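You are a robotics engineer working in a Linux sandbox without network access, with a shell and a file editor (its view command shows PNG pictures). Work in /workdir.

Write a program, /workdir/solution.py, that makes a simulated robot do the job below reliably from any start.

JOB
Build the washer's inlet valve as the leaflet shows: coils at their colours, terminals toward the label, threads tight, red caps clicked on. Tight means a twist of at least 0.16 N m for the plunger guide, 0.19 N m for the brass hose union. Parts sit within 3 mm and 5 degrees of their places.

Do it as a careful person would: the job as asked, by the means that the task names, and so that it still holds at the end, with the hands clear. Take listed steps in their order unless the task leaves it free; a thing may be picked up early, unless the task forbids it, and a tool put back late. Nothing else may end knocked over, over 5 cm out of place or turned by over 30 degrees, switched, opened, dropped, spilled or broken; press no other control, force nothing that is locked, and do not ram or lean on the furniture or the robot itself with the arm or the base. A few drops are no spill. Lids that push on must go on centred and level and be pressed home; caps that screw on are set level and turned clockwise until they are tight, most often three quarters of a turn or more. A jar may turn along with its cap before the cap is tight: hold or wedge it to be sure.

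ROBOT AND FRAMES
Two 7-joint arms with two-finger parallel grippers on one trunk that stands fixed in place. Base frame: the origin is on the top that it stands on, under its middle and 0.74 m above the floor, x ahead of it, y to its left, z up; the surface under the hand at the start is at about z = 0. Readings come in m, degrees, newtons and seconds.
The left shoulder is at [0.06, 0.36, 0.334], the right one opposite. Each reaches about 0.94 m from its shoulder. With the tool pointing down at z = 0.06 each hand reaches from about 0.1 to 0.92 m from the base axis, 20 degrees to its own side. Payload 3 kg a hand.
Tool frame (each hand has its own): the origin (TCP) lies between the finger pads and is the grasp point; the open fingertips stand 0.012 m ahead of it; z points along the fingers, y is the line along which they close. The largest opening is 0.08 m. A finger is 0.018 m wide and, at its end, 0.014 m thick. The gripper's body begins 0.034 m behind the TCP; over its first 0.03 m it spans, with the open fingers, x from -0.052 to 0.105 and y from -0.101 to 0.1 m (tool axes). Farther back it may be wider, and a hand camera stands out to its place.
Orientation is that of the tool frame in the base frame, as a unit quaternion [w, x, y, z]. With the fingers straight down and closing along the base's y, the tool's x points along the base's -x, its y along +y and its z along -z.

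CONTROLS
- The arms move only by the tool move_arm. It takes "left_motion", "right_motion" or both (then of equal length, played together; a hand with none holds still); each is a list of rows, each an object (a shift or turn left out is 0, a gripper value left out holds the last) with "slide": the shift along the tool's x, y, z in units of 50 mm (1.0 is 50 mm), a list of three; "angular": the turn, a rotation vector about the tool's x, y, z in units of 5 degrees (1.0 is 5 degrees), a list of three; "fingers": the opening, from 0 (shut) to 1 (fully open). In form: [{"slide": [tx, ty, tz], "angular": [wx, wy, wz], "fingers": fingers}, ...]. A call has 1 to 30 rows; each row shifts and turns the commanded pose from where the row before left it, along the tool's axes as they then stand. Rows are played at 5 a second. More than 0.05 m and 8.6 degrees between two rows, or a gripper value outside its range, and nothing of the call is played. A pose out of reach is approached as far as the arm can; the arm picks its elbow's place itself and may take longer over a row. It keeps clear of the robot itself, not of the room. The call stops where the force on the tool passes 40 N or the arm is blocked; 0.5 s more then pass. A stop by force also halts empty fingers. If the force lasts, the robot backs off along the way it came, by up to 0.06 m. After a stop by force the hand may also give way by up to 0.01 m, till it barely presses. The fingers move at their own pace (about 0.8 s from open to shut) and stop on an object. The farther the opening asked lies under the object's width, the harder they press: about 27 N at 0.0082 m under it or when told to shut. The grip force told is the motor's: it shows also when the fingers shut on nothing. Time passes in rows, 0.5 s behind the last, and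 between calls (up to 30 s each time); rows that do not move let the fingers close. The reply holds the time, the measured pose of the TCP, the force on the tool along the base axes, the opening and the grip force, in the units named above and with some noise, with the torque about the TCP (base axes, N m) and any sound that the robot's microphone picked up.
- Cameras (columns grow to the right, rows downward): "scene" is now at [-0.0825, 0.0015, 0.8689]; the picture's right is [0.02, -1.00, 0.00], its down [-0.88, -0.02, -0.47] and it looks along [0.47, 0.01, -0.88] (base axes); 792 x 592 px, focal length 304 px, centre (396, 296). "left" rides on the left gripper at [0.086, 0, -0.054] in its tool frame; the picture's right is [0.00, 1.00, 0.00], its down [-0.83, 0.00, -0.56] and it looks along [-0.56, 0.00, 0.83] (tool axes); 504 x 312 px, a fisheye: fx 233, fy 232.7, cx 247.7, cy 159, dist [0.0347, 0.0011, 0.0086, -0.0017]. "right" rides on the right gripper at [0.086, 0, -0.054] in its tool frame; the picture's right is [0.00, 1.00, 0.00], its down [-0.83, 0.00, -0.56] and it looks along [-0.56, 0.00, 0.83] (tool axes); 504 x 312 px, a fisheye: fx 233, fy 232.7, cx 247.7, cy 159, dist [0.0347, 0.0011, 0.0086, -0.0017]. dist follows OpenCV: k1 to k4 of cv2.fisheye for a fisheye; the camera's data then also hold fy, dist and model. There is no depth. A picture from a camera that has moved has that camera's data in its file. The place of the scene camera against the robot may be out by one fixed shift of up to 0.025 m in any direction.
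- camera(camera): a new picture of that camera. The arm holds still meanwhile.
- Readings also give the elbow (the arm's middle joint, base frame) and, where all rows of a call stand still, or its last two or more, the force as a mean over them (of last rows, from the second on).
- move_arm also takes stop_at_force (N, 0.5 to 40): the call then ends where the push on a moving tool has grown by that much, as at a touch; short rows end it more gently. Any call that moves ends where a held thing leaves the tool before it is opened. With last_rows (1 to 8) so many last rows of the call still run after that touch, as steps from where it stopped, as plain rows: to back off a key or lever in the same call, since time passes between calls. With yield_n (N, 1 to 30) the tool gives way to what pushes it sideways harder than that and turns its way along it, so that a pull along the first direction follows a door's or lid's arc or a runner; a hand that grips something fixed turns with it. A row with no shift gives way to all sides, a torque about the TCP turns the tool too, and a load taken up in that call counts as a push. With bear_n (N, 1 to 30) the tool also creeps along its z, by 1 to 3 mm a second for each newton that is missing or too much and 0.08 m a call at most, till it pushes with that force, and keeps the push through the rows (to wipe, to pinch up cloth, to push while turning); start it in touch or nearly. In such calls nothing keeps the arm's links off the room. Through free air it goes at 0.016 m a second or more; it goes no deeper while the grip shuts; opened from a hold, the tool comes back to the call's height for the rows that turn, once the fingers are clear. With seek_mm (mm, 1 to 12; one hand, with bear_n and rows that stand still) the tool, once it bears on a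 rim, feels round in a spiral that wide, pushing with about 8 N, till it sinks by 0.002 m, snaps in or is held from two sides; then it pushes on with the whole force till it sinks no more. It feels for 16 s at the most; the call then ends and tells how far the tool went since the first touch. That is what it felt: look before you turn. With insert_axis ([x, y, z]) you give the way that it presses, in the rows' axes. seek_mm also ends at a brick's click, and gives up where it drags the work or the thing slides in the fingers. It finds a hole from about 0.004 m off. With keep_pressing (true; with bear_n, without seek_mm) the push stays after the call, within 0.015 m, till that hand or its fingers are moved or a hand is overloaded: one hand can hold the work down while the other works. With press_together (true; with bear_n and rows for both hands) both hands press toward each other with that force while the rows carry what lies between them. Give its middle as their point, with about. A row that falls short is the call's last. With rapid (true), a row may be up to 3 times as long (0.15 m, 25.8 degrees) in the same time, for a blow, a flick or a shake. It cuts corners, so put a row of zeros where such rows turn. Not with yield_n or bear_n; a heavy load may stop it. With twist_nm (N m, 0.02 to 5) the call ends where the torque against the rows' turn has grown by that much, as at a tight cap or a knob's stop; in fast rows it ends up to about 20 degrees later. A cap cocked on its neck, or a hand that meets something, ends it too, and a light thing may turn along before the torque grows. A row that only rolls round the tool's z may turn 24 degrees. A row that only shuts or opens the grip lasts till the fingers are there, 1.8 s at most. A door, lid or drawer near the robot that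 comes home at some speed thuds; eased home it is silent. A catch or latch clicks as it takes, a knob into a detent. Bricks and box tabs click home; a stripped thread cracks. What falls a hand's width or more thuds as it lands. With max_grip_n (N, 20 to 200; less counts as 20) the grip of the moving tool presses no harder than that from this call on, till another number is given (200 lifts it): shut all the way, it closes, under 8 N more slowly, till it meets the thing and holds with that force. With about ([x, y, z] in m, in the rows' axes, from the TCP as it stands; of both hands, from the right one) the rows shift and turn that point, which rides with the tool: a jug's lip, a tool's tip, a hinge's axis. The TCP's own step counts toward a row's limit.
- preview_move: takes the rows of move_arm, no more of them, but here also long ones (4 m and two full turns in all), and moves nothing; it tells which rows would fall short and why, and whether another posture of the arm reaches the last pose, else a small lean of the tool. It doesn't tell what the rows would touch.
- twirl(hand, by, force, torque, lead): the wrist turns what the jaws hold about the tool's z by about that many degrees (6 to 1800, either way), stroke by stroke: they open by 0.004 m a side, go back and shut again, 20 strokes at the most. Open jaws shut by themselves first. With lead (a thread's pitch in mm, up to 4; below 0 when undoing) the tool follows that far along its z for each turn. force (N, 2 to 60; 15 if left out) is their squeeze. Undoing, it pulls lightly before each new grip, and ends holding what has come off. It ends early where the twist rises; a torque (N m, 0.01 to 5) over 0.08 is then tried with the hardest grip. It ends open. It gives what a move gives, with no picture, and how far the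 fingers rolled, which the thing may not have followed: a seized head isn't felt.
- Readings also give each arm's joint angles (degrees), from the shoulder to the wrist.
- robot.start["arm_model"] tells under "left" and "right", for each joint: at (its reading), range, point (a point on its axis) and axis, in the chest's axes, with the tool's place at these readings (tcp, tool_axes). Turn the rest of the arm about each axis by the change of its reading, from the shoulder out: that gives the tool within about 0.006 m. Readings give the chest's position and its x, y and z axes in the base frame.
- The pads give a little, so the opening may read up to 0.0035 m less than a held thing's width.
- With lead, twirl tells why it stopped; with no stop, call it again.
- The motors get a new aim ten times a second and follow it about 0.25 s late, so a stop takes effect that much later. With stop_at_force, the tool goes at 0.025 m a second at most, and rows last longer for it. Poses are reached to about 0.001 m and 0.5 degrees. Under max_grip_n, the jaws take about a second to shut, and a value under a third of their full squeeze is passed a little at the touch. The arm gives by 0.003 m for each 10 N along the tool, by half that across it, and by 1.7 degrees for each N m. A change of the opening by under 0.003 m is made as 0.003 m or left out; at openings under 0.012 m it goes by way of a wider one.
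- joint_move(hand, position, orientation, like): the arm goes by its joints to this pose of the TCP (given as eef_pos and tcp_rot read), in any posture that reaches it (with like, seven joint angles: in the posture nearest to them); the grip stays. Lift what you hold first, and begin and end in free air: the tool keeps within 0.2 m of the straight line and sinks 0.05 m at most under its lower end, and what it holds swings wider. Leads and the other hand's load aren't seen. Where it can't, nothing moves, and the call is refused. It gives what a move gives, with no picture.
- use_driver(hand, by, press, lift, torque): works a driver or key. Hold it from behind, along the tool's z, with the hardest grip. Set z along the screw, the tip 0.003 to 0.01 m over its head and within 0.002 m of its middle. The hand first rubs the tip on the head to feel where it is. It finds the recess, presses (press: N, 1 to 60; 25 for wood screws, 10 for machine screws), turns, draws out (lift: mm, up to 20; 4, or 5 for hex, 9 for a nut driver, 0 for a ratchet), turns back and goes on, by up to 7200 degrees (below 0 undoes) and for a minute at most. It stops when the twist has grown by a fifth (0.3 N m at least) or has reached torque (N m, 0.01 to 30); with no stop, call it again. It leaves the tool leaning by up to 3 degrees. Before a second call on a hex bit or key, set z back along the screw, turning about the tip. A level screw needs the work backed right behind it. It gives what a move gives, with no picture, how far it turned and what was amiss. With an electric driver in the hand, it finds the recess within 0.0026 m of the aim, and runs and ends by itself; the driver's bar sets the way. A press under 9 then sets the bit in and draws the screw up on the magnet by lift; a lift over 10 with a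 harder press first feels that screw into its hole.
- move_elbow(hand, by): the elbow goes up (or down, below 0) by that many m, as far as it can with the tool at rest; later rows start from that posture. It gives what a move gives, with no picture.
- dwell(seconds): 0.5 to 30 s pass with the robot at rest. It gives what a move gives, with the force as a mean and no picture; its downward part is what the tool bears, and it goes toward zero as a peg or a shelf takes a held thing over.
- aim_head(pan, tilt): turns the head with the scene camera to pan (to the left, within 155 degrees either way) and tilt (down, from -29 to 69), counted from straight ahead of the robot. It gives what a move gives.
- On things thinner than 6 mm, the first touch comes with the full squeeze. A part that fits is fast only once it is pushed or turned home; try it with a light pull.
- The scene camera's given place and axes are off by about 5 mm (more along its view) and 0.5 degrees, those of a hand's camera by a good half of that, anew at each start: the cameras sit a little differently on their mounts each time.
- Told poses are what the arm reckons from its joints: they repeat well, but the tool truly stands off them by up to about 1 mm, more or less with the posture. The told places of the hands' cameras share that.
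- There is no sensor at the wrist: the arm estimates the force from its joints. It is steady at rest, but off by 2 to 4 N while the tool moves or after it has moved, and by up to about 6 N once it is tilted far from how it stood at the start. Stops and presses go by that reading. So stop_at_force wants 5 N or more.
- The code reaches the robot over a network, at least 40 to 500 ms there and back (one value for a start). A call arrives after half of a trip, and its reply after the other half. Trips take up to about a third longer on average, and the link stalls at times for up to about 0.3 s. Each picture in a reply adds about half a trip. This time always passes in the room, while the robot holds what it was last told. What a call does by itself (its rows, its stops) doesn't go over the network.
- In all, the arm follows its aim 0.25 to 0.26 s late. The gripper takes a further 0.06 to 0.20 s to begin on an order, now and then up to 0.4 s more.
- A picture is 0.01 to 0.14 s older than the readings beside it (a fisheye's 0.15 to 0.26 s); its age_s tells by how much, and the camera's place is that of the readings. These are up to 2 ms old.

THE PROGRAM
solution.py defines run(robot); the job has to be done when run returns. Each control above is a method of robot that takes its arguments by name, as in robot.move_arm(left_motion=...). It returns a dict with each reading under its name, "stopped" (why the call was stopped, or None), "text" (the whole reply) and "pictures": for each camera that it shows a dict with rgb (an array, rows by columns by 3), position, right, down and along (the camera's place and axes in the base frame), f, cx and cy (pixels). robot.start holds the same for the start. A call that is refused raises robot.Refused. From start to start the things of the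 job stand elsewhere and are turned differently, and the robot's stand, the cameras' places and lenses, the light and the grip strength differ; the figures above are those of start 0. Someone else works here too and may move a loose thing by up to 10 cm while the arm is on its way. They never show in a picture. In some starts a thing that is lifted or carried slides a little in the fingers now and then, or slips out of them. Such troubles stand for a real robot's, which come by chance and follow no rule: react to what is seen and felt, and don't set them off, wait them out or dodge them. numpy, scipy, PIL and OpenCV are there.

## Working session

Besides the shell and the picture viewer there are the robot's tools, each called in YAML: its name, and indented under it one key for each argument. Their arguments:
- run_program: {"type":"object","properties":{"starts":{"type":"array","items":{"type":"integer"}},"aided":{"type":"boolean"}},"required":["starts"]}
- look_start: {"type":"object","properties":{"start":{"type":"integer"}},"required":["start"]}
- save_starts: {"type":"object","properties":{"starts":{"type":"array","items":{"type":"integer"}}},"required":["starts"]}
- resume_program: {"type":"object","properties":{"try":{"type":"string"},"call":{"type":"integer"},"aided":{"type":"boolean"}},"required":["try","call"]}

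Start 0 reads:
time: 0.0
left_eef_pos: [0.6264, 0.1144, 0.3839]
left_tcp_rot: [0.001, 0.0, 1.0, -0.001]
left_wrist_force: [0.0, 0.0, 0.0]
left_torque: [0.0, 0.0, 0.0]
left_gripper_width: 0.08
left_grasp_force: 0.1
left_joint angles: [19.4, 10.4, 4.4, 97.5, -0.8, 72.0, 23.9]
left_elbow: [0.1879, 0.3079, 0.6302]
right_eef_pos: [0.5584, -0.35, 0.2996]
right_tcp_rot: [0.0, 0.0, 1.0, 0.0]
right_wrist_force: [0.0, 0.0, 0.0]
right_torque: [0.0, 0.0, 0.0]
right_gripper_width: 0.08
right_grasp_force: 0.0
right_joint angles: [0.7, -6.2, 0.4, 130.9, 0.1, 55.4, 1.1]
right_elbow: [0.1079, -0.3588, 0.657]
chest position: [0.0, -0.0, 0.3339]
chest axes: [[1.0, 0.0, 0.0], [0.0, 1.0, 0.0], [0.0, 0.0, 1.0]]
head pan, tilt: [1.1, 62.1]
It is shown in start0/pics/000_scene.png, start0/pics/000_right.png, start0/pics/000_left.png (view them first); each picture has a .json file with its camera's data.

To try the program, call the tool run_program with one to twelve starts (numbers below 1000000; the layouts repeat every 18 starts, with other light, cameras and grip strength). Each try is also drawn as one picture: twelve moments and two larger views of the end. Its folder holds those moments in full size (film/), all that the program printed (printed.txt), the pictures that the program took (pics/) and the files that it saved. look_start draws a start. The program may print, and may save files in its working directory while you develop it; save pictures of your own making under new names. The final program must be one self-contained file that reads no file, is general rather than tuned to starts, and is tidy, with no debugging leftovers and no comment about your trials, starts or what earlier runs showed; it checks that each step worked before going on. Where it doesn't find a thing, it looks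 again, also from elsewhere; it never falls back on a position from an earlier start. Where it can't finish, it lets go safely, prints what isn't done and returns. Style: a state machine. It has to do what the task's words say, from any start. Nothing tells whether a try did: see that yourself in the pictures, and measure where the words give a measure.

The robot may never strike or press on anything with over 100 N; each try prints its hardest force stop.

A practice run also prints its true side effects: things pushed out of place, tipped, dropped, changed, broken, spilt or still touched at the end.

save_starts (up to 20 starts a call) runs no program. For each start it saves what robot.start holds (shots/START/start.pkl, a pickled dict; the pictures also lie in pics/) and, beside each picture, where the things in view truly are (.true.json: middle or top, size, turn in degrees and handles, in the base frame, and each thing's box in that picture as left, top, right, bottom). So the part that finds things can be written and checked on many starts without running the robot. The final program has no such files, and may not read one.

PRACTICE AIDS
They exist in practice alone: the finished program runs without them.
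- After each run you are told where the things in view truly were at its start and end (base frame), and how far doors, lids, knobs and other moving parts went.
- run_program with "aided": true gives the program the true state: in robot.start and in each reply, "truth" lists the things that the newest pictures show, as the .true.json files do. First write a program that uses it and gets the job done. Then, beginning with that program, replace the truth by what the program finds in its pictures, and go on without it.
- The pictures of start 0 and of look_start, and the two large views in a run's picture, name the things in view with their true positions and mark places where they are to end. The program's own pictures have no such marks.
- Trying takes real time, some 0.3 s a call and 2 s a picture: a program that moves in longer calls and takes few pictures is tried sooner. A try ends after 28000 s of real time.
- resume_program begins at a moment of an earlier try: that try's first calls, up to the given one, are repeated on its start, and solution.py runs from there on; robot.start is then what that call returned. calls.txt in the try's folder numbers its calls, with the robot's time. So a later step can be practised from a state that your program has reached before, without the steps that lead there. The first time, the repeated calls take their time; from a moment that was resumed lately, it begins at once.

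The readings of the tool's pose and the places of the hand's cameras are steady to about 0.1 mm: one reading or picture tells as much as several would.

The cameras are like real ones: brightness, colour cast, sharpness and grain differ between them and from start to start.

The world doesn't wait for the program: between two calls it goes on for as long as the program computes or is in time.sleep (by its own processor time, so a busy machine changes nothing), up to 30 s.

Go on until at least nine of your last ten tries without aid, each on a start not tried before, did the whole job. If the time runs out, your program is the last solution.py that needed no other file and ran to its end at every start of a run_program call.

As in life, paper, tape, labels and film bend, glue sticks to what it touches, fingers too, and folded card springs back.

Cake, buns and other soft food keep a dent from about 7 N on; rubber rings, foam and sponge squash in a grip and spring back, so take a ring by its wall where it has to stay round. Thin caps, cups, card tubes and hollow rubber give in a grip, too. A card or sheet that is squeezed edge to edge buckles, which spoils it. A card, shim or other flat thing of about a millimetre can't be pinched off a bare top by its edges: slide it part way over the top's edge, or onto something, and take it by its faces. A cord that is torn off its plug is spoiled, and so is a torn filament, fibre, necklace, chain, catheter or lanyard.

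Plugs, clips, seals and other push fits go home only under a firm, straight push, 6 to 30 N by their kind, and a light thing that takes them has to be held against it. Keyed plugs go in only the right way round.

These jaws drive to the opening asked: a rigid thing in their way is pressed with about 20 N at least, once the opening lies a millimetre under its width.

```bash
cd /workdir; ls -laR . | head -50; cat start0/pics/*.json; nproc; free -g; python3 -c "import cv2, scipy, numpy; print(cv2.__version__, scipy.__version__, numpy.__version__)"; pip list 2>/dev/null
```

```text
.:
total 16
drwxr-xr-x  4 agent agent 4096 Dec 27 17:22 .
drwxr-xr-x 22 root  root  4096 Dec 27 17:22 ..
drwxr-xr-x  2 agent agent 4096 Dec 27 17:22 pics
drwxr-xr-x  3 agent agent 4096 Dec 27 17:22 start0

./pics:
total 8
drwxr-xr-x 2 agent agent 4096 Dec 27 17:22 .
drwxr-xr-x 4 agent agent 4096 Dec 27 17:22 ..

./start0:
total 12
drwxr-xr-x 3 agent agent 4096 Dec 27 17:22 .
drwxr-xr-x 4 agent agent 4096 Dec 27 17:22 ..
drwxr-xr-x 2 agent agent 4096 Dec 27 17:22 pics

./start0/pics:
total 1068
drwxr-xr-x 2 agent agent   4096 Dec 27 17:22 .
drwxr-xr-x 3 agent agent   4096 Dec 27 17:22 ..
-rw-r--r-- 1 agent agent    272 Jan  1  1970 000_left.json
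-rw-r--r-- 1 agent agent 256863 Jan  1  1970 000_left.png
-rw-r--r-- 1 agent agent    269 Jan  1  1970 000_right.json
-rw-r--r-- 1 agent agent 230288 Jan  1  1970 000_right.png
-rw-r--r-- 1 agent agent    198 Jan  1  1970 000_scene.json
-rw-r--r-- 1 agent agent 579198 Jan  1  1970 000_scene.png
{"position": [0.5408, 0.115, 0.4374], "right": [0.0013, 1.0, -0.0008], "down": [0.8263, -0.0006, 0.5633], "along": [0.5633, -0.0014, -0.8263], "f": 233.0, "cx": 247.7, "cy": 159.0, "fy": 232.7, "dist": [0.0347, 0.0011, 0.0086, -0.0017], "model": "fisheye", "age_s": 0.234}{"position": [0.4723, -0.3495, 0.354], "right": [0.0005, 1.0, 0.0003], "down": [0.8273, -0.0006, 0.5617], "along": [0.5617, -0.0, -0.8273], "f": 233.0, "cx": 247.7, "cy": 159.0, "fy": 232.7, "dist": [0.0347, 0.0011, 0.0086, -0.0017], "model": "fisheye", "age_s": 0.195}{"position": [-0.0825, 0.0015, 0.8689], "right": [0.0186, -0.9998, 0.0], "down": [-0.8838, -0.0164, -0.4676], "along": [0.4675, 0.0087, -0.884], "f": 304.5, "cx": 396.0, "cy": 296.0, "age_s": 0.073}2
               total        used        free      shared  buff/cache   available
Mem:               3           0           3           0           0           3
Swap:              0           0           0
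4.12.0 1.16.1 2.3.5
```

View /workdir/start0/pics/000_scene.png

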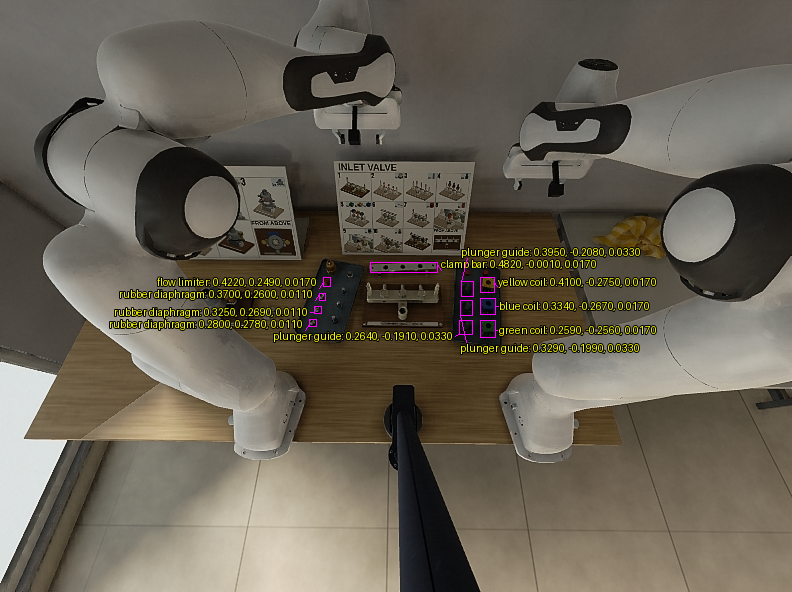

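View /workdir/start0/pics/000_right.png

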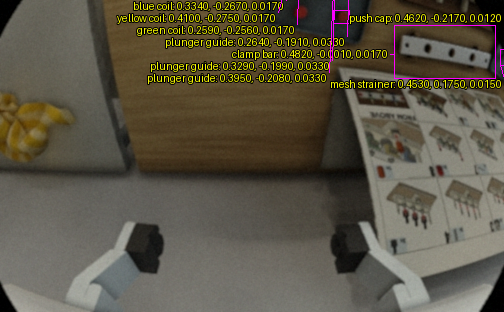

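View /workdir/start0/pics/000_left.png

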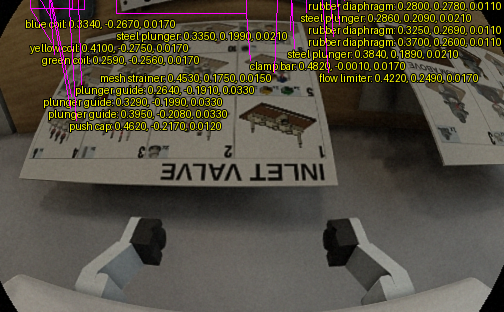

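save_starts:
  starts: [0,1,2,3,4,5,6,7,8,9,10,11,12,13,14,15,16,17]

```text
shots/0: start.pkl, pics/000_scene.true.json, pics/000_right.true.json, pics/000_left.true.json
shots/1: start.pkl, pics/000_scene.true.json, pics/000_right.true.json, pics/000_left.true.json
shots/2: start.pkl, pics/000_scene.true.json, pics/000_right.true.json, pics/000_left.true.json
shots/3: start.pkl, pics/000_scene.true.json, pics/000_right.true.json, pics/000_left.true.json
shots/4: start.pkl, pics/000_scene.true.json, pics/000_right.true.json, pics/000_left.true.json
shots/5: start.pkl, pics/000_scene.true.json, pics/000_right.true.json, pics/000_left.true.json
shots/6: start.pkl, pics/000_scene.true.json, pics/000_right.true.json, pics/000_left.true.json
shots/7: start.pkl, pics/000_scene.true.json, pics/000_right.true.json, pics/000_left.true.json
shots/8: start.pkl, pics/000_scene.true.json, pics/000_right.true.json, pics/000_left.true.json
shots/9: start.pkl, pics/000_scene.true.json, pics/000_right.true.json, pics/000_left.true.json
shots/10: start.pkl, pics/000_scene.true.json, pics/000_right.true.json, pics/000_left.true.json
shots/11: start.pkl, pics/000_scene.true.json, pics/000_right.true.json, pics/000_left.true.json
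shots/12: start.pkl, pics/000_scene.true.json, pics/000_right.true.json, pics/000_left.true.json
shots/13: start.pkl, pics/000_scene.true.json, pics/000_right.true.json, pics/000_left.true.json
shots/14: start.pkl, pics/000_scene.true.json, pics/000_right.true.json, pics/000_left.true.json
shots/15: start.pkl, pics/000_scene.true.json, pics/000_right.true.json, pics/000_left.true.json
shots/16: start.pkl, pics/000_scene.true.json, pics/000_right.true.json, pics/000_left.true.json
shots/17: start.pkl, pics/000_scene.true.json, pics/000_right.true.json, pics/000_left.true.json
```

look_start:
  start: 1

```text
time: 0.0
left_eef_pos: [0.6768, 0.1404, 0.3019]
left_tcp_rot: [0.0, 0.0, 1.0, 0.0]
left_wrist_force: [0.0, 0.0, 0.0]
left_torque: [0.0, 0.0, 0.0]
left_gripper_width: 0.0801
left_grasp_force: 0.0
left_joint angles: [15.9, 20.1, 4.3, 95.9, -1.6, 64.1, 20.6]
left_elbow: [0.2368, 0.3032, 0.6029]
right_eef_pos: [0.4902, -0.3227, 0.3283]
right_tcp_rot: [0.001, -0.003, 1.0, -0.002]
right_wrist_force: [0.0, 0.0, 0.0]
right_torque: [0.0, 0.0, 0.0]
right_gripper_width: 0.0801
right_grasp_force: 0.2
right_joint angles: [0.2, -19.8, 4.6, 140.3, 1.5, 59.3, 3.4]
right_elbow: [0.0302, -0.353, 0.6591]
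chest position: [0.0001, 0.0, 0.3339]
chest axes: [[1.0, 0.0004, 0.0], [-0.0004, 1.0, 0.0], [0.0, 0.0, 1.0]]
head pan, tilt: [2.0, 65.0]
pictures: runs/002_start1/pics/000_scene.png, runs/002_start1/pics/000_right.png, runs/002_start1/pics/000_left.png
```

```bash
cd /workdir; ls -R shots/0 runs; python3 - <<'E'
import json,pickle
for c in ['scene','left','right']:
    d=json.load(open(f'shots/0/pics/000_{c}.true.json'))
    print(c,type(d))
    if isinstance(d,dict):
        for k,v in d.items():
            if isinstance(v,list):
                print(k)
                for x in v: print('  ',x)
            else: print(k,v)
    else:
        for x in d: print(x)
s=pickle.load(open('shots/0/start.pkl','rb'))
for k,v in s.items():
    if k!='pictures': print(k,v)
print({c:{k:(v if k!='rgb' else v.shape) for k,v in p.items()} for c,p in s['pictures'].items()})
E
```

```text
runs:
002_start1

runs/002_start1:
pics

runs/002_start1/pics:
000_left.json
000_left.png
000_right.json
000_right.png
000_scene.json
000_scene.png

shots/0:
pics
start.pkl

shots/0/pics:
000_left.json
000_left.png
000_left.true.json
000_right.json
000_right.png
000_right.true.json
000_scene.json
000_scene.png
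000_scene.true.json
scene <class 'dict'>
time_s 0.0
things
   {'name': 'rubber diaphragm', 'centre': [0.28, 0.278, 0.011], 'size': [0.02, 0.02, 0.014], 'yaw': 78.0, 'tilt': 0, 'foot_top_z': [0.004, 0.018], 'box': [309, 319, 316, 326]}
   {'name': 'steel plunger', 'centre': [0.286, 0.209, 0.021], 'size': [0.01, 0.01, 0.034], 'yaw': 78.0, 'tilt': 0, 'foot_top_z': [0.004, 0.038]}
   {'name': 'blue coil', 'centre': [0.334, -0.267, 0.017], 'size': [0.036, 0.049, 0.026], 'yaw': -90.0, 'tilt': 0, 'foot_top_z': [0.004, 0.03], 'box': [480, 298, 495, 314]}
   {'name': 'rubber diaphragm', 'centre': [0.325, 0.269, 0.011], 'size': [0.02, 0.02, 0.014], 'yaw': 78.0, 'tilt': 0, 'foot_top_z': [0.004, 0.018], 'box': [314, 306, 321, 313]}
   {'name': 'steel plunger', 'centre': [0.335, 0.199, 0.021], 'size': [0.01, 0.01, 0.034], 'yaw': 78.0, 'tilt': 0, 'foot_top_z': [0.004, 0.038]}
   {'name': 'yellow coil', 'centre': [0.41, -0.275, 0.017], 'size': [0.036, 0.049, 0.026], 'yaw': -104.0, 'tilt': 0, 'foot_top_z': [0.004, 0.03], 'box': [480, 277, 494, 292]}
   {'name': 'rubber diaphragm', 'centre': [0.37, 0.26, 0.011], 'size': [0.02, 0.02, 0.014], 'yaw': 78.0, 'tilt': 0, 'foot_top_z': [0.004, 0.018], 'box': [319, 293, 325, 300]}
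   {'name': 'steel plunger', 'centre': [0.384, 0.189, 0.021], 'size': [0.01, 0.01, 0.034], 'yaw': 78.0, 'tilt': 0, 'foot_top_z': [0.004, 0.038]}
   {'name': 'green coil', 'centre': [0.259, -0.256, 0.017], 'size': [0.036, 0.049, 0.026], 'yaw': -94.0, 'tilt': 0, 'foot_top_z': [0.004, 0.03], 'box': [480, 320, 495, 337]}
   {'name': 'clamp bar', 'centre': [0.482, -0.001, 0.017], 'size': [0.224, 0.028, 0.005], 'yaw': -87.0, 'tilt': 0, 'foot_top_z': [0.014, 0.019], 'box': [370, 262, 437, 272]}
   {'name': 'flow limiter', 'centre': [0.422, 0.249, 0.017], 'size': [0.018, 0.018, 0.025], 'yaw': 78.0, 'tilt': 0, 'foot_top_z': [0.004, 0.029], 'box': [323, 277, 330, 286]}
   {'name': 'mesh strainer', 'centre': [0.453, 0.175, 0.015], 'size': [0.018, 0.018, 0.021], 'yaw': 78.0, 'tilt': 0, 'foot_top_z': [0.004, 0.025]}
   {'name': 'plunger guide', 'centre': [0.264, -0.191, 0.033], 'size': [0.034, 0.034, 0.057], 'yaw': 82.0, 'tilt': 0, 'foot_top_z': [0.004, 0.061], 'box': [459, 320, 472, 334]}
   {'name': 'plunger guide', 'centre': [0.329, -0.199, 0.033], 'size': [0.034, 0.034, 0.057], 'yaw': 82.0, 'tilt': 0, 'foot_top_z': [0.004, 0.061], 'box': [460, 300, 472, 315]}
   {'name': 'plunger guide', 'centre': [0.395, -0.208, 0.033], 'size': [0.034, 0.034, 0.057], 'yaw': 82.0, 'tilt': 0, 'foot_top_z': [0.004, 0.061], 'box': [461, 281, 473, 296]}
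   {'name': 'push cap', 'centre': [0.462, -0.217, 0.012], 'size': [0.016, 0.016, 0.015], 'yaw': 82.0, 'tilt': 0, 'foot_top_z': [0.004, 0.019]}
left <class 'dict'>
time_s 0.0
things
   {'name': 'rubber diaphragm', 'centre': [0.28, 0.278, 0.011], 'size': [0.02, 0.02, 0.014], 'yaw': 78.0, 'tilt': 0, 'foot_top_z': [0.004, 0.018], 'box': [336, -112, 352, -103]}
   {'name': 'steel plunger', 'centre': [0.286, 0.209, 0.021], 'size': [0.01, 0.01, 0.034], 'yaw': 78.0, 'tilt': 0, 'foot_top_z': [0.004, 0.038], 'box': [301, -118, 311, -112]}
   {'name': 'blue coil', 'centre': [0.334, -0.267, 0.017], 'size': [0.036, 0.049, 0.026], 'yaw': -90.0, 'tilt': 0, 'foot_top_z': [0.004, 0.03], 'box': [25, -77, 78, -26]}
   {'name': 'rubber diaphragm', 'centre': [0.325, 0.269, 0.011], 'size': [0.02, 0.02, 0.014], 'yaw': 78.0, 'tilt': 0, 'foot_top_z': [0.004, 0.018], 'box': [330, -97, 349, -82]}
   {'name': 'steel plunger', 'centre': [0.335, 0.199, 0.021], 'size': [0.01, 0.01, 0.034], 'yaw': 78.0, 'tilt': 0, 'foot_top_z': [0.004, 0.038], 'box': [294, -101, 308, -87]}
   {'name': 'yellow coil', 'centre': [0.41, -0.275, 0.017], 'size': [0.036, 0.049, 0.026], 'yaw': -104.0, 'tilt': 0, 'foot_top_z': [0.004, 0.03], 'box': [30, -37, 72, 8]}
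   {'name': 'rubber diaphragm', 'centre': [0.37, 0.26, 0.011], 'size': [0.02, 0.02, 0.014], 'yaw': 78.0, 'tilt': 0, 'foot_top_z': [0.004, 0.018], 'box': [325, -74, 342, -60]}
   {'name': 'steel plunger', 'centre': [0.384, 0.189, 0.021], 'size': [0.01, 0.01, 0.034], 'yaw': 78.0, 'tilt': 0, 'foot_top_z': [0.004, 0.038], 'box': [288, -74, 300, -62]}
   {'name': 'green coil', 'centre': [0.259, -0.256, 0.017], 'size': [0.036, 0.049, 0.026], 'yaw': -94.0, 'tilt': 0, 'foot_top_z': [0.004, 0.03], 'box': [42, -84, 66, -68]}
   {'name': 'clamp bar', 'centre': [0.482, -0.001, 0.017], 'size': [0.224, 0.028, 0.005], 'yaw': -87.0, 'tilt': 0, 'foot_top_z': [0.014, 0.019], 'box': [116, -25, 246, 13]}
   {'name': 'flow limiter', 'centre': [0.422, 0.249, 0.017], 'size': [0.018, 0.018, 0.025], 'yaw': 78.0, 'tilt': 0, 'foot_top_z': [0.004, 0.029], 'box': [319, -50, 338, -34]}
   {'name': 'mesh strainer', 'centre': [0.453, 0.175, 0.015], 'size': [0.018, 0.018, 0.021], 'yaw': 78.0, 'tilt': 0, 'foot_top_z': [0.004, 0.025], 'box': [278, -34, 290, -23]}
   {'name': 'plunger guide', 'centre': [0.264, -0.191, 0.033], 'size': [0.034, 0.034, 0.057], 'yaw': 82.0, 'tilt': 0, 'foot_top_z': [0.004, 0.061], 'box': [75, -92, 88, -84]}
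   {'name': 'plunger guide', 'centre': [0.329, -0.199, 0.033], 'size': [0.034, 0.034, 0.057], 'yaw': 82.0, 'tilt': 0, 'foot_top_z': [0.004, 0.061], 'box': [43, -89, 100, -40]}
   {'name': 'plunger guide', 'centre': [0.395, -0.208, 0.033], 'size': [0.034, 0.034, 0.057], 'yaw': 82.0, 'tilt': 0, 'foot_top_z': [0.004, 0.061], 'box': [48, -51, 93, -11]}
   {'name': 'push cap', 'centre': [0.462, -0.217, 0.012], 'size': [0.016, 0.016, 0.015], 'yaw': 82.0, 'tilt': 0, 'foot_top_z': [0.004, 0.019], 'box': [69, -4, 84, 9]}
right <class 'dict'>
time_s 0.0
things
   {'name': 'rubber diaphragm', 'centre': [0.28, 0.278, 0.011], 'size': [0.02, 0.02, 0.014], 'yaw': 78.0, 'tilt': 0, 'foot_top_z': [0.004, 0.018]}
   {'name': 'steel plunger', 'centre': [0.286, 0.209, 0.021], 'size': [0.01, 0.01, 0.034], 'yaw': 78.0, 'tilt': 0, 'foot_top_z': [0.004, 0.038]}
   {'name': 'blue coil', 'centre': [0.334, -0.267, 0.017], 'size': [0.036, 0.049, 0.026], 'yaw': -90.0, 'tilt': 0, 'foot_top_z': [0.004, 0.03], 'box': [290, -98, 339, -54]}
   {'name': 'rubber diaphragm', 'centre': [0.325, 0.269, 0.011], 'size': [0.02, 0.02, 0.014], 'yaw': 78.0, 'tilt': 0, 'foot_top_z': [0.004, 0.018]}
   {'name': 'steel plunger', 'centre': [0.335, 0.199, 0.021], 'size': [0.01, 0.01, 0.034], 'yaw': 78.0, 'tilt': 0, 'foot_top_z': [0.004, 0.038]}
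   {'name': 'yellow coil', 'centre': [0.41, -0.275, 0.017], 'size': [0.036, 0.049, 0.026], 'yaw': -104.0, 'tilt': 0, 'foot_top_z': [0.004, 0.03], 'box': [282, -47, 328, -2]}
   {'name': 'rubber diaphragm', 'centre': [0.37, 0.26, 0.011], 'size': [0.02, 0.02, 0.014], 'yaw': 78.0, 'tilt': 0, 'foot_top_z': [0.004, 0.018]}
   {'name': 'steel plunger', 'centre': [0.384, 0.189, 0.021], 'size': [0.01, 0.01, 0.034], 'yaw': 78.0, 'tilt': 0, 'foot_top_z': [0.004, 0.038]}
   {'name': 'green coil', 'centre': [0.259, -0.256, 0.017], 'size': [0.036, 0.049, 0.026], 'yaw': -94.0, 'tilt': 0, 'foot_top_z': [0.004, 0.03], 'box': [301, -118, 341, -101]}
   {'name': 'clamp bar', 'centre': [0.482, -0.001, 0.017], 'size': [0.224, 0.028, 0.005], 'yaw': -87.0, 'tilt': 0, 'foot_top_z': [0.014, 0.019], 'box': [394, 25, 495, 78]}
   {'name': 'flow limiter', 'centre': [0.422, 0.249, 0.017], 'size': [0.018, 0.018, 0.025], 'yaw': 78.0, 'tilt': 0, 'foot_top_z': [0.004, 0.029]}
   {'name': 'mesh strainer', 'centre': [0.453, 0.175, 0.015], 'size': [0.018, 0.018, 0.021], 'yaw': 78.0, 'tilt': 0, 'foot_top_z': [0.004, 0.025], 'box': [500, 49, 514, 65]}
   {'name': 'plunger guide', 'centre': [0.264, -0.191, 0.033], 'size': [0.034, 0.034, 0.057], 'yaw': 82.0, 'tilt': 0, 'foot_top_z': [0.004, 0.061], 'box': [351, -109, 380, -93]}
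   {'name': 'plunger guide', 'centre': [0.329, -0.199, 0.033], 'size': [0.034, 0.034, 0.057], 'yaw': 82.0, 'tilt': 0, 'foot_top_z': [0.004, 0.061], 'box': [336, -97, 395, -48]}
   {'name': 'plunger guide', 'centre': [0.395, -0.208, 0.033], 'size': [0.034, 0.034, 0.057], 'yaw': 82.0, 'tilt': 0, 'foot_top_z': [0.004, 0.061], 'box': [333, -47, 379, -10]}
   {'name': 'push cap', 'centre': [0.462, -0.217, 0.012], 'size': [0.016, 0.016, 0.015], 'yaw': 82.0, 'tilt': 0, 'foot_top_z': [0.004, 0.019], 'box': [333, 10, 349, 23]}
stopped None
text time: 0.0
left_eef_pos: [0.6264, 0.1144, 0.3839]
left_tcp_rot: [0.001, 0.0, 1.0, -0.001]
left_wrist_force: [0.0, 0.0, 0.0]
left_torque: [0.0, 0.0, 0.0]
left_gripper_width: 0.08
left_grasp_force: 0.1
left_joint angles: [19.4, 10.4, 4.4, 97.5, -0.8, 72.0, 23.9]
left_elbow: [0.1879, 0.3079, 0.6302]
right_eef_pos: [0.5584, -0.35, 0.2996]
right_tcp_rot: [0.0, 0.0, 1.0, 0.0]
right_wrist_force: [0.0, 0.0, 0.0]
right_torque: [0.0, 0.0, 0.0]
right_gripper_width: 0.08
right_grasp_force: 0.0
right_joint angles: [0.7, -6.2, 0.4, 130.9, 0.1, 55.4, 1.1]
right_elbow: [0.1079, -0.3588, 0.657]
chest position: [0.0, -0.0, 0.3339]
chest axes: [[1.0, 0.0, 0.0], [0.0, 1.0, 0.0], [0.0, 0.0, 1.0]]
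head pan, tilt: [1.1, 62.1]
time 0.0
left_eef_pos [0.6264, 0.1144, 0.3839]
left_tcp_rot [0.001, 0.0, 1.0, -0.001]
left_wrist_force [0.0, 0.0, 0.0]
left_torque [0.0, 0.0, 0.0]
left_gripper_width 0.08
left_grasp_force 0.1
left_joint angles [19.4, 10.4, 4.4, 97.5, -0.8, 72.0, 23.9]
left_elbow [0.1879, 0.3079, 0.6302]
right_eef_pos [0.5584, -0.35, 0.2996]
right_tcp_rot [0.0, 0.0, 1.0, 0.0]
right_wrist_force [0.0, 0.0, 0.0]
right_torque [0.0, 0.0, 0.0]
right_gripper_width 0.08
right_grasp_force 0.0
right_joint angles [0.7, -6.2, 0.4, 130.9, 0.1, 55.4, 1.1]
right_elbow [0.1079, -0.3588, 0.657]
chest position [0.0, -0.0, 0.3339]
chest axes [[1.0, 0.0, 0.0], [0.0, 1.0, 0.0], [0.0, 0.0, 1.0]]
head pan, tilt [1.1, 62.1]
arm_model {'left': {'at': [19.4, 10.41, 4.4, 97.49, -0.81, 72.03, 23.94], 'range': [[-164.0, 164.0], [-99.0, 99.0], [-164.0, 164.0], [6.0, 174.0], [-164.0, 164.0], [-33.0, 179.0], [-209.0, 119.0]], 'point': [[0.06, 0.36, 0.0], [0.06, 0.36, 0.0], [0.1139, 0.341, 0.3108], [0.1881, 0.3082, 0.296], [0.5456, 0.1504, 0.2567], [0.5456, 0.1504, 0.2567], [0.6262, 0.1146, 0.1498]], 'axis': [[0.0, 0.0, -1.0], [0.3321, 0.9432, 0.0], [-0.1704, 0.06, -0.9835], [0.4024, 0.9154, -0.0139], [-0.8696, 0.3869, 0.3068], [0.4064, 0.9137, -0.0004], [-0.0015, 0.0012, 1.0]], 'slides': [False, False, False, False, False, False, False], 'tcp': [0.6263, 0.1144, 0.0498], 'tool_axes': [[-1.0, 0.0007, -0.0015], [0.0007, 1.0, -0.0012], [0.0015, -0.0012, -1.0]]}, 'right': {'at': [0.7, -6.23, 0.44, 130.85, 0.05, 55.41, 1.12], 'range': [[-164.0, 164.0], [-99.0, 99.0], [-164.0, 164.0], [6.0, 174.0], [-164.0, 164.0], [-33.0, 179.0], [-209.0, 119.0]], 'point': [[0.06, -0.36, 0.0], [0.06, -0.36, 0.0], [0.0257, -0.3604, 0.3142], [0.1077, -0.3588, 0.3231], [0.4705, -0.3517, 0.1729], [0.4705, -0.3517, 0.1729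], [0.5584, -0.35, 0.0658]], 'axis': [[0.0, 0.0, 1.0], [-0.0123, 0.9999, 0.0], [-0.1086, -0.0013, 0.9941], [-0.02, 0.9998, -0.0008], [0.8228, 0.016, -0.5681], [-0.0195, 0.9998, -0.0001], [-0.0005, -0.0001, -1.0]], 'slides': [False, False, False, False, False, False, False], 'tcp': [0.5584, -0.35, -0.0342], 'tool_axes': [[-1.0, 0.0, 0.0005], [0.0, 1.0, -0.0001], [-0.0005, -0.0001, -1.0]]}}
{'scene': {'position': array([-0.0825,  0.0015,  0.8689]), 'right': array([ 0.0186, -0.9998,  0.    ]), 'down': array([-0.8838, -0.0164, -0.4676]), 'along': array([ 0.4675,  0.0087, -0.884 ]), 'f': 304.5, 'cx': 396.0, 'cy': 296.0, 'age_s': 0.073, 'rgb': (592, 792, 3)}, 'right': {'position': array([ 0.4723, -0.3495,  0.354 ]), 'right': array([5.e-04, 1.e+00, 3.e-04]), 'down': array([ 8.273e-01, -6.000e-04,  5.617e-01]), 'along': array([ 0.5617, -0.    , -0.8273]), 'f': 233.0, 'cx': 247.7, 'cy': 159.0, 'fy': 232.7, 'dist': array([ 0.0347,  0.0011,  0.0086, -0.0017]), 'model': 'fisheye', 'age_s': 0.195, 'rgb': (312, 504, 3)}, 'left': {'position': array([0.5408, 0.115 , 0.4374]), 'right': array([ 1.3e-03,  1.0e+00, -8.0e-04]), 'down': array([ 8.263e-01, -6.000e-04,  5.633e-01]), 'along': array([ 0.5633, -0.0014, -0.8263]), 'f': 233.0, 'cx': 247.7, 'cy': 159.0, 'fy': 232.7, 'dist': array([ 0.0347,  0.0011,  0.0086, -0.0017]), 'model': 'fisheye', 'age_s': 0.234, 'rgb': (312, 504, 3)}}
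```

View /workdir/runs/002_start1/pics/000_scene.png

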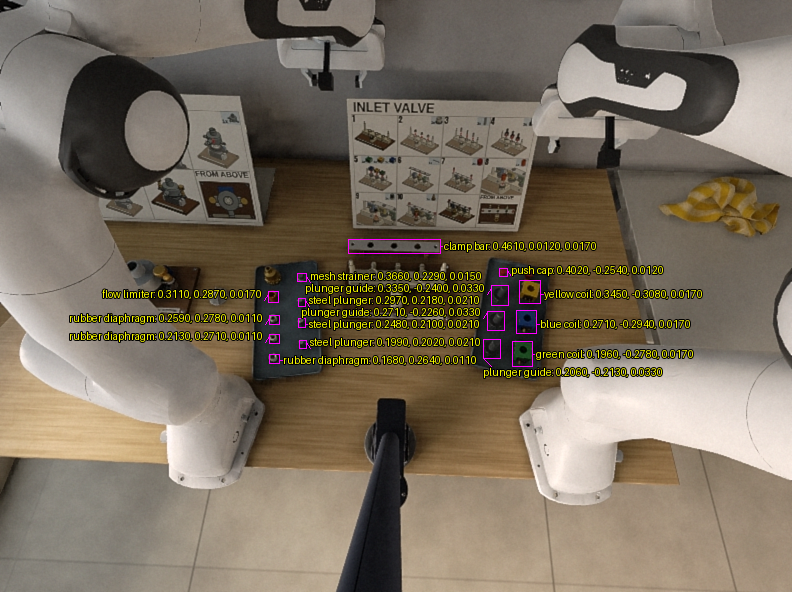

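```bash
cd /workdir; mkdir -p w; python3 - <<'E'
import json,pickle,cv2,numpy as np
ims=[]
for i in range(18):
    s=pickle.load(open(f'shots/{i}/start.pkl','rb'))
    p=s['pictures']['scene']
    print(i,s['left_eef_pos'],s['right_eef_pos'],s['head pan, tilt'],p['position'],p['f'],s['chest position'], s['pictures']['left']['f'],s['pictures']['right']['f'])
    names=set()
    for c in ['scene','left','right']:
        d=json.load(open(f'shots/{i}/pics/000_{c}.true.json'))
        names|={t['name'] for t in d['things']}
    print('   ',len(d['things']),names)
    im=p['rgb'][80:420,100:680]
    ims.append(im)
for k in range(3):
    rows=[np.hstack(ims[k*6+2*j:k*6+2*j+2]) for j in range(3)]
    cv2.imwrite(f'w/ov{k}.png',np.vstack(rows)[...,::-1])
E
```

```text
0 [0.6264, 0.1144, 0.3839] [0.5584, -0.35, 0.2996] [1.1, 62.1] [-0.0825  0.0015  0.8689] 304.5 [0.0, -0.0, 0.3339] 233.0 233.0
    16 {'rubber diaphragm', 'yellow coil', 'mesh strainer', 'clamp bar', 'plunger guide', 'blue coil', 'steel plunger', 'push cap', 'green coil', 'flow limiter'}
1 [0.6768, 0.1404, 0.3019] [0.4902, -0.3227, 0.3283] [2.0, 65.0] [-0.0872  0.0025  0.8651] 402.7 [0.0001, 0.0, 0.3339] 233.0 233.0
    16 {'rubber diaphragm', 'yellow coil', 'mesh strainer', 'clamp bar', 'plunger guide', 'blue coil', 'steel plunger', 'push cap', 'green coil', 'flow limiter'}
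2 [0.4799, 0.0757, 0.3868] [0.4582, -0.4194, 0.3515] [-8.2, 64.5] [-0.0872 -0.0106  0.8657] 389.2 [-0.0001, -0.0001, 0.334] 233.0 233.0
    16 {'rubber diaphragm', 'yellow coil', 'mesh strainer', 'clamp bar', 'plunger guide', 'blue coil', 'steel plunger', 'push cap', 'green coil', 'flow limiter'}
3 [0.6178, 0.0412, 0.3535] [0.4788, -0.4454, 0.3886] [-8.8, 64.2] [-0.0869 -0.0114  0.8661] 303.8 [0.0, -0.0, 0.3338] 233.0 233.0
    16 {'rubber diaphragm', 'brass hose union', 'yellow coil', 'mesh strainer', 'clamp bar', 'plunger guide', 'blue coil', 'steel plunger', 'push cap', 'green coil', 'flow limiter'}
4 [0.6539, 0.1652, 0.2987] [0.5348, -0.3383, 0.3818] [-2.9, 60.4] [-0.0798 -0.004   0.8713] 314.4 [0.0001, 0.0001, 0.334] 233.0 233.0
    16 {'rubber diaphragm', 'yellow coil', 'mesh strainer', 'clamp bar', 'plunger guide', 'blue coil', 'steel plunger', 'push cap', 'green coil', 'flow limiter'}
5 [0.5615, 0.1154, 0.3398] [0.4669, -0.3098, 0.3639] [8.7, 65.5] [-0.0888  0.0109  0.8645] 321.2 [-0.0001, 0.0, 0.3341] 233.0 233.0
    16 {'rubber diaphragm', 'yellow coil', 'mesh strainer', 'clamp bar', 'plunger guide', 'blue coil', 'steel plunger', 'push cap', 'green coil', 'flow limiter'}
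6 [0.6553, 0.1109, 0.3341] [0.5898, -0.3261, 0.363] [-2.0, 59.3] [-0.078  -0.0028  0.8729] 368.2 [0.0001, -0.0, 0.334] 233.0 233.0
    16 {'rubber diaphragm', 'yellow coil', 'mesh strainer', 'clamp bar', 'plunger guide', 'blue coil', 'steel plunger', 'push cap', 'green coil', 'flow limiter'}
7 [0.6703, 0.1156, 0.3213] [0.5656, -0.3955, 0.3814] [1.4, 61.6] [-0.0817  0.002   0.8696] 382.3 [0.0, 0.0, 0.3339] 233.0 233.0
    16 {'rubber diaphragm', 'yellow coil', 'mesh strainer', 'clamp bar', 'plunger guide', 'blue coil', 'steel plunger', 'push cap', 'green coil', 'flow limiter'}
8 [0.5527, 0.1273, 0.3205] [0.5063, -0.2284, 0.3849] [-7.8, 64.4] [-0.0869 -0.0099  0.8659] 355.1 [-0.0001, 0.0, 0.3339] 233.0 233.0
    16 {'rubber diaphragm', 'yellow coil', 'mesh strainer', 'clamp bar', 'plunger guide', 'blue coil', 'steel plunger', 'push cap', 'green coil', 'flow limiter'}
9 [0.6518, 0.1053, 0.2904] [0.4799, -0.358, 0.3018] [-10.4, 62.6] [-0.0845 -0.0138  0.8683] 331.9 [-0.0001, -0.0003, 0.334] 233.0 233.0
    16 {'rubber diaphragm', 'brass hose union', 'yellow coil', 'mesh strainer', 'clamp bar', 'plunger guide', 'blue coil', 'inlet valve leaflet', 'push cap', 'green coil', 'flow limiter'}
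10 [0.457, 0.3229, 0.3238] [0.5954, -0.2088, 0.3544] [2.5, 63.3] [-0.0845  0.0033  0.8673] 398.4 [0.0, -0.0, 0.3341] 233.0 233.0
    16 {'rubber diaphragm', 'yellow coil', 'mesh strainer', 'clamp bar', 'plunger guide', 'blue coil', 'steel plunger', 'push cap', 'green coil', 'flow limiter'}
11 [0.628, 0.1564, 0.3514] [0.5274, -0.2586, 0.313] [22.0, 57.2] [-0.0809  0.0319  0.876 ] 307.3 [0.0001, 0.0001, 0.3341] 233.0 233.0
    16 {'rubber diaphragm', 'brass hose union', 'yellow coil', 'mesh strainer', 'clamp bar', 'plunger guide', 'blue coil', 'steel plunger', 'push cap', 'green coil', 'flow limiter'}
12 [0.5534, 0.0854, 0.333] [0.5659, -0.2955, 0.3388] [7.4, 60.5] [-0.0806  0.0104  0.871 ] 404.1 [-0.0001, -0.0001, 0.3338] 233.0 233.0
    16 {'rubber diaphragm', 'yellow coil', 'mesh strainer', 'clamp bar', 'plunger guide', 'blue coil', 'steel plunger', 'push cap', 'green coil', 'flow limiter'}
13 [0.5753, 0.1661, 0.2871] [0.4704, -0.3384, 0.3008] [3.9, 63.6] [-0.085  0.005  0.867] 322.7 [0.0001, 0.0, 0.334] 233.0 233.0
    16 {'rubber diaphragm', 'brass hose union', 'yellow coil', 'mesh strainer', 'clamp bar', 'plunger guide', 'blue coil', 'steel plunger', 'push cap', 'green coil', 'flow limiter'}
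14 [0.557, 0.0565, 0.3461] [0.4525, -0.3366, 0.3498] [7.6, 59.1] [-0.0784  0.0109  0.8731] 316.6 [-0.0, -0.0001, 0.3342] 233.0 233.0
    16 {'rubber diaphragm', 'yellow coil', 'mesh strainer', 'clamp bar', 'plunger guide', 'blue coil', 'steel plunger', 'push cap', 'green coil', 'flow limiter'}
15 [0.5383, -0.0254, 0.3327] [0.0689, -0.7796, 0.3026] [-59.4, 55.1] [-0.1149 -0.0761  0.8791] 377.0 [0.0, 0.0, 0.3339] 233.0 233.0
    16 {'rubber diaphragm', 'yellow coil', 'mesh strainer', 'clamp bar', 'plunger guide', 'blue coil', 'steel plunger', 'push cap', 'green coil', 'flow limiter'}
16 [0.5401, -0.0817, 0.3876] [0.4124, -0.4771, 0.3365] [-40.4, 50.5] [-0.0878 -0.0613  0.8864] 306.9 [0.0, -0.0, 0.3339] 233.0 233.0
    16 {'rubber diaphragm', 'yellow coil', 'mesh strainer', 'clamp bar', 'plunger guide', 'blue coil', 'steel plunger', 'push cap', 'green coil', 'flow limiter'}
17 [0.6248, 0.1725, 0.3683] [0.5881, -0.3349, 0.341] [-10.1, 61.0] [-0.0819 -0.0139  0.8704] 305.7 [0.0001, 0.0001, 0.3341] 233.0 233.0
    16 {'rubber diaphragm', 'yellow coil', 'mesh strainer', 'clamp bar', 'plunger guide', 'blue coil', 'steel plunger', 'push cap', 'green coil', 'flow limiter'}
```

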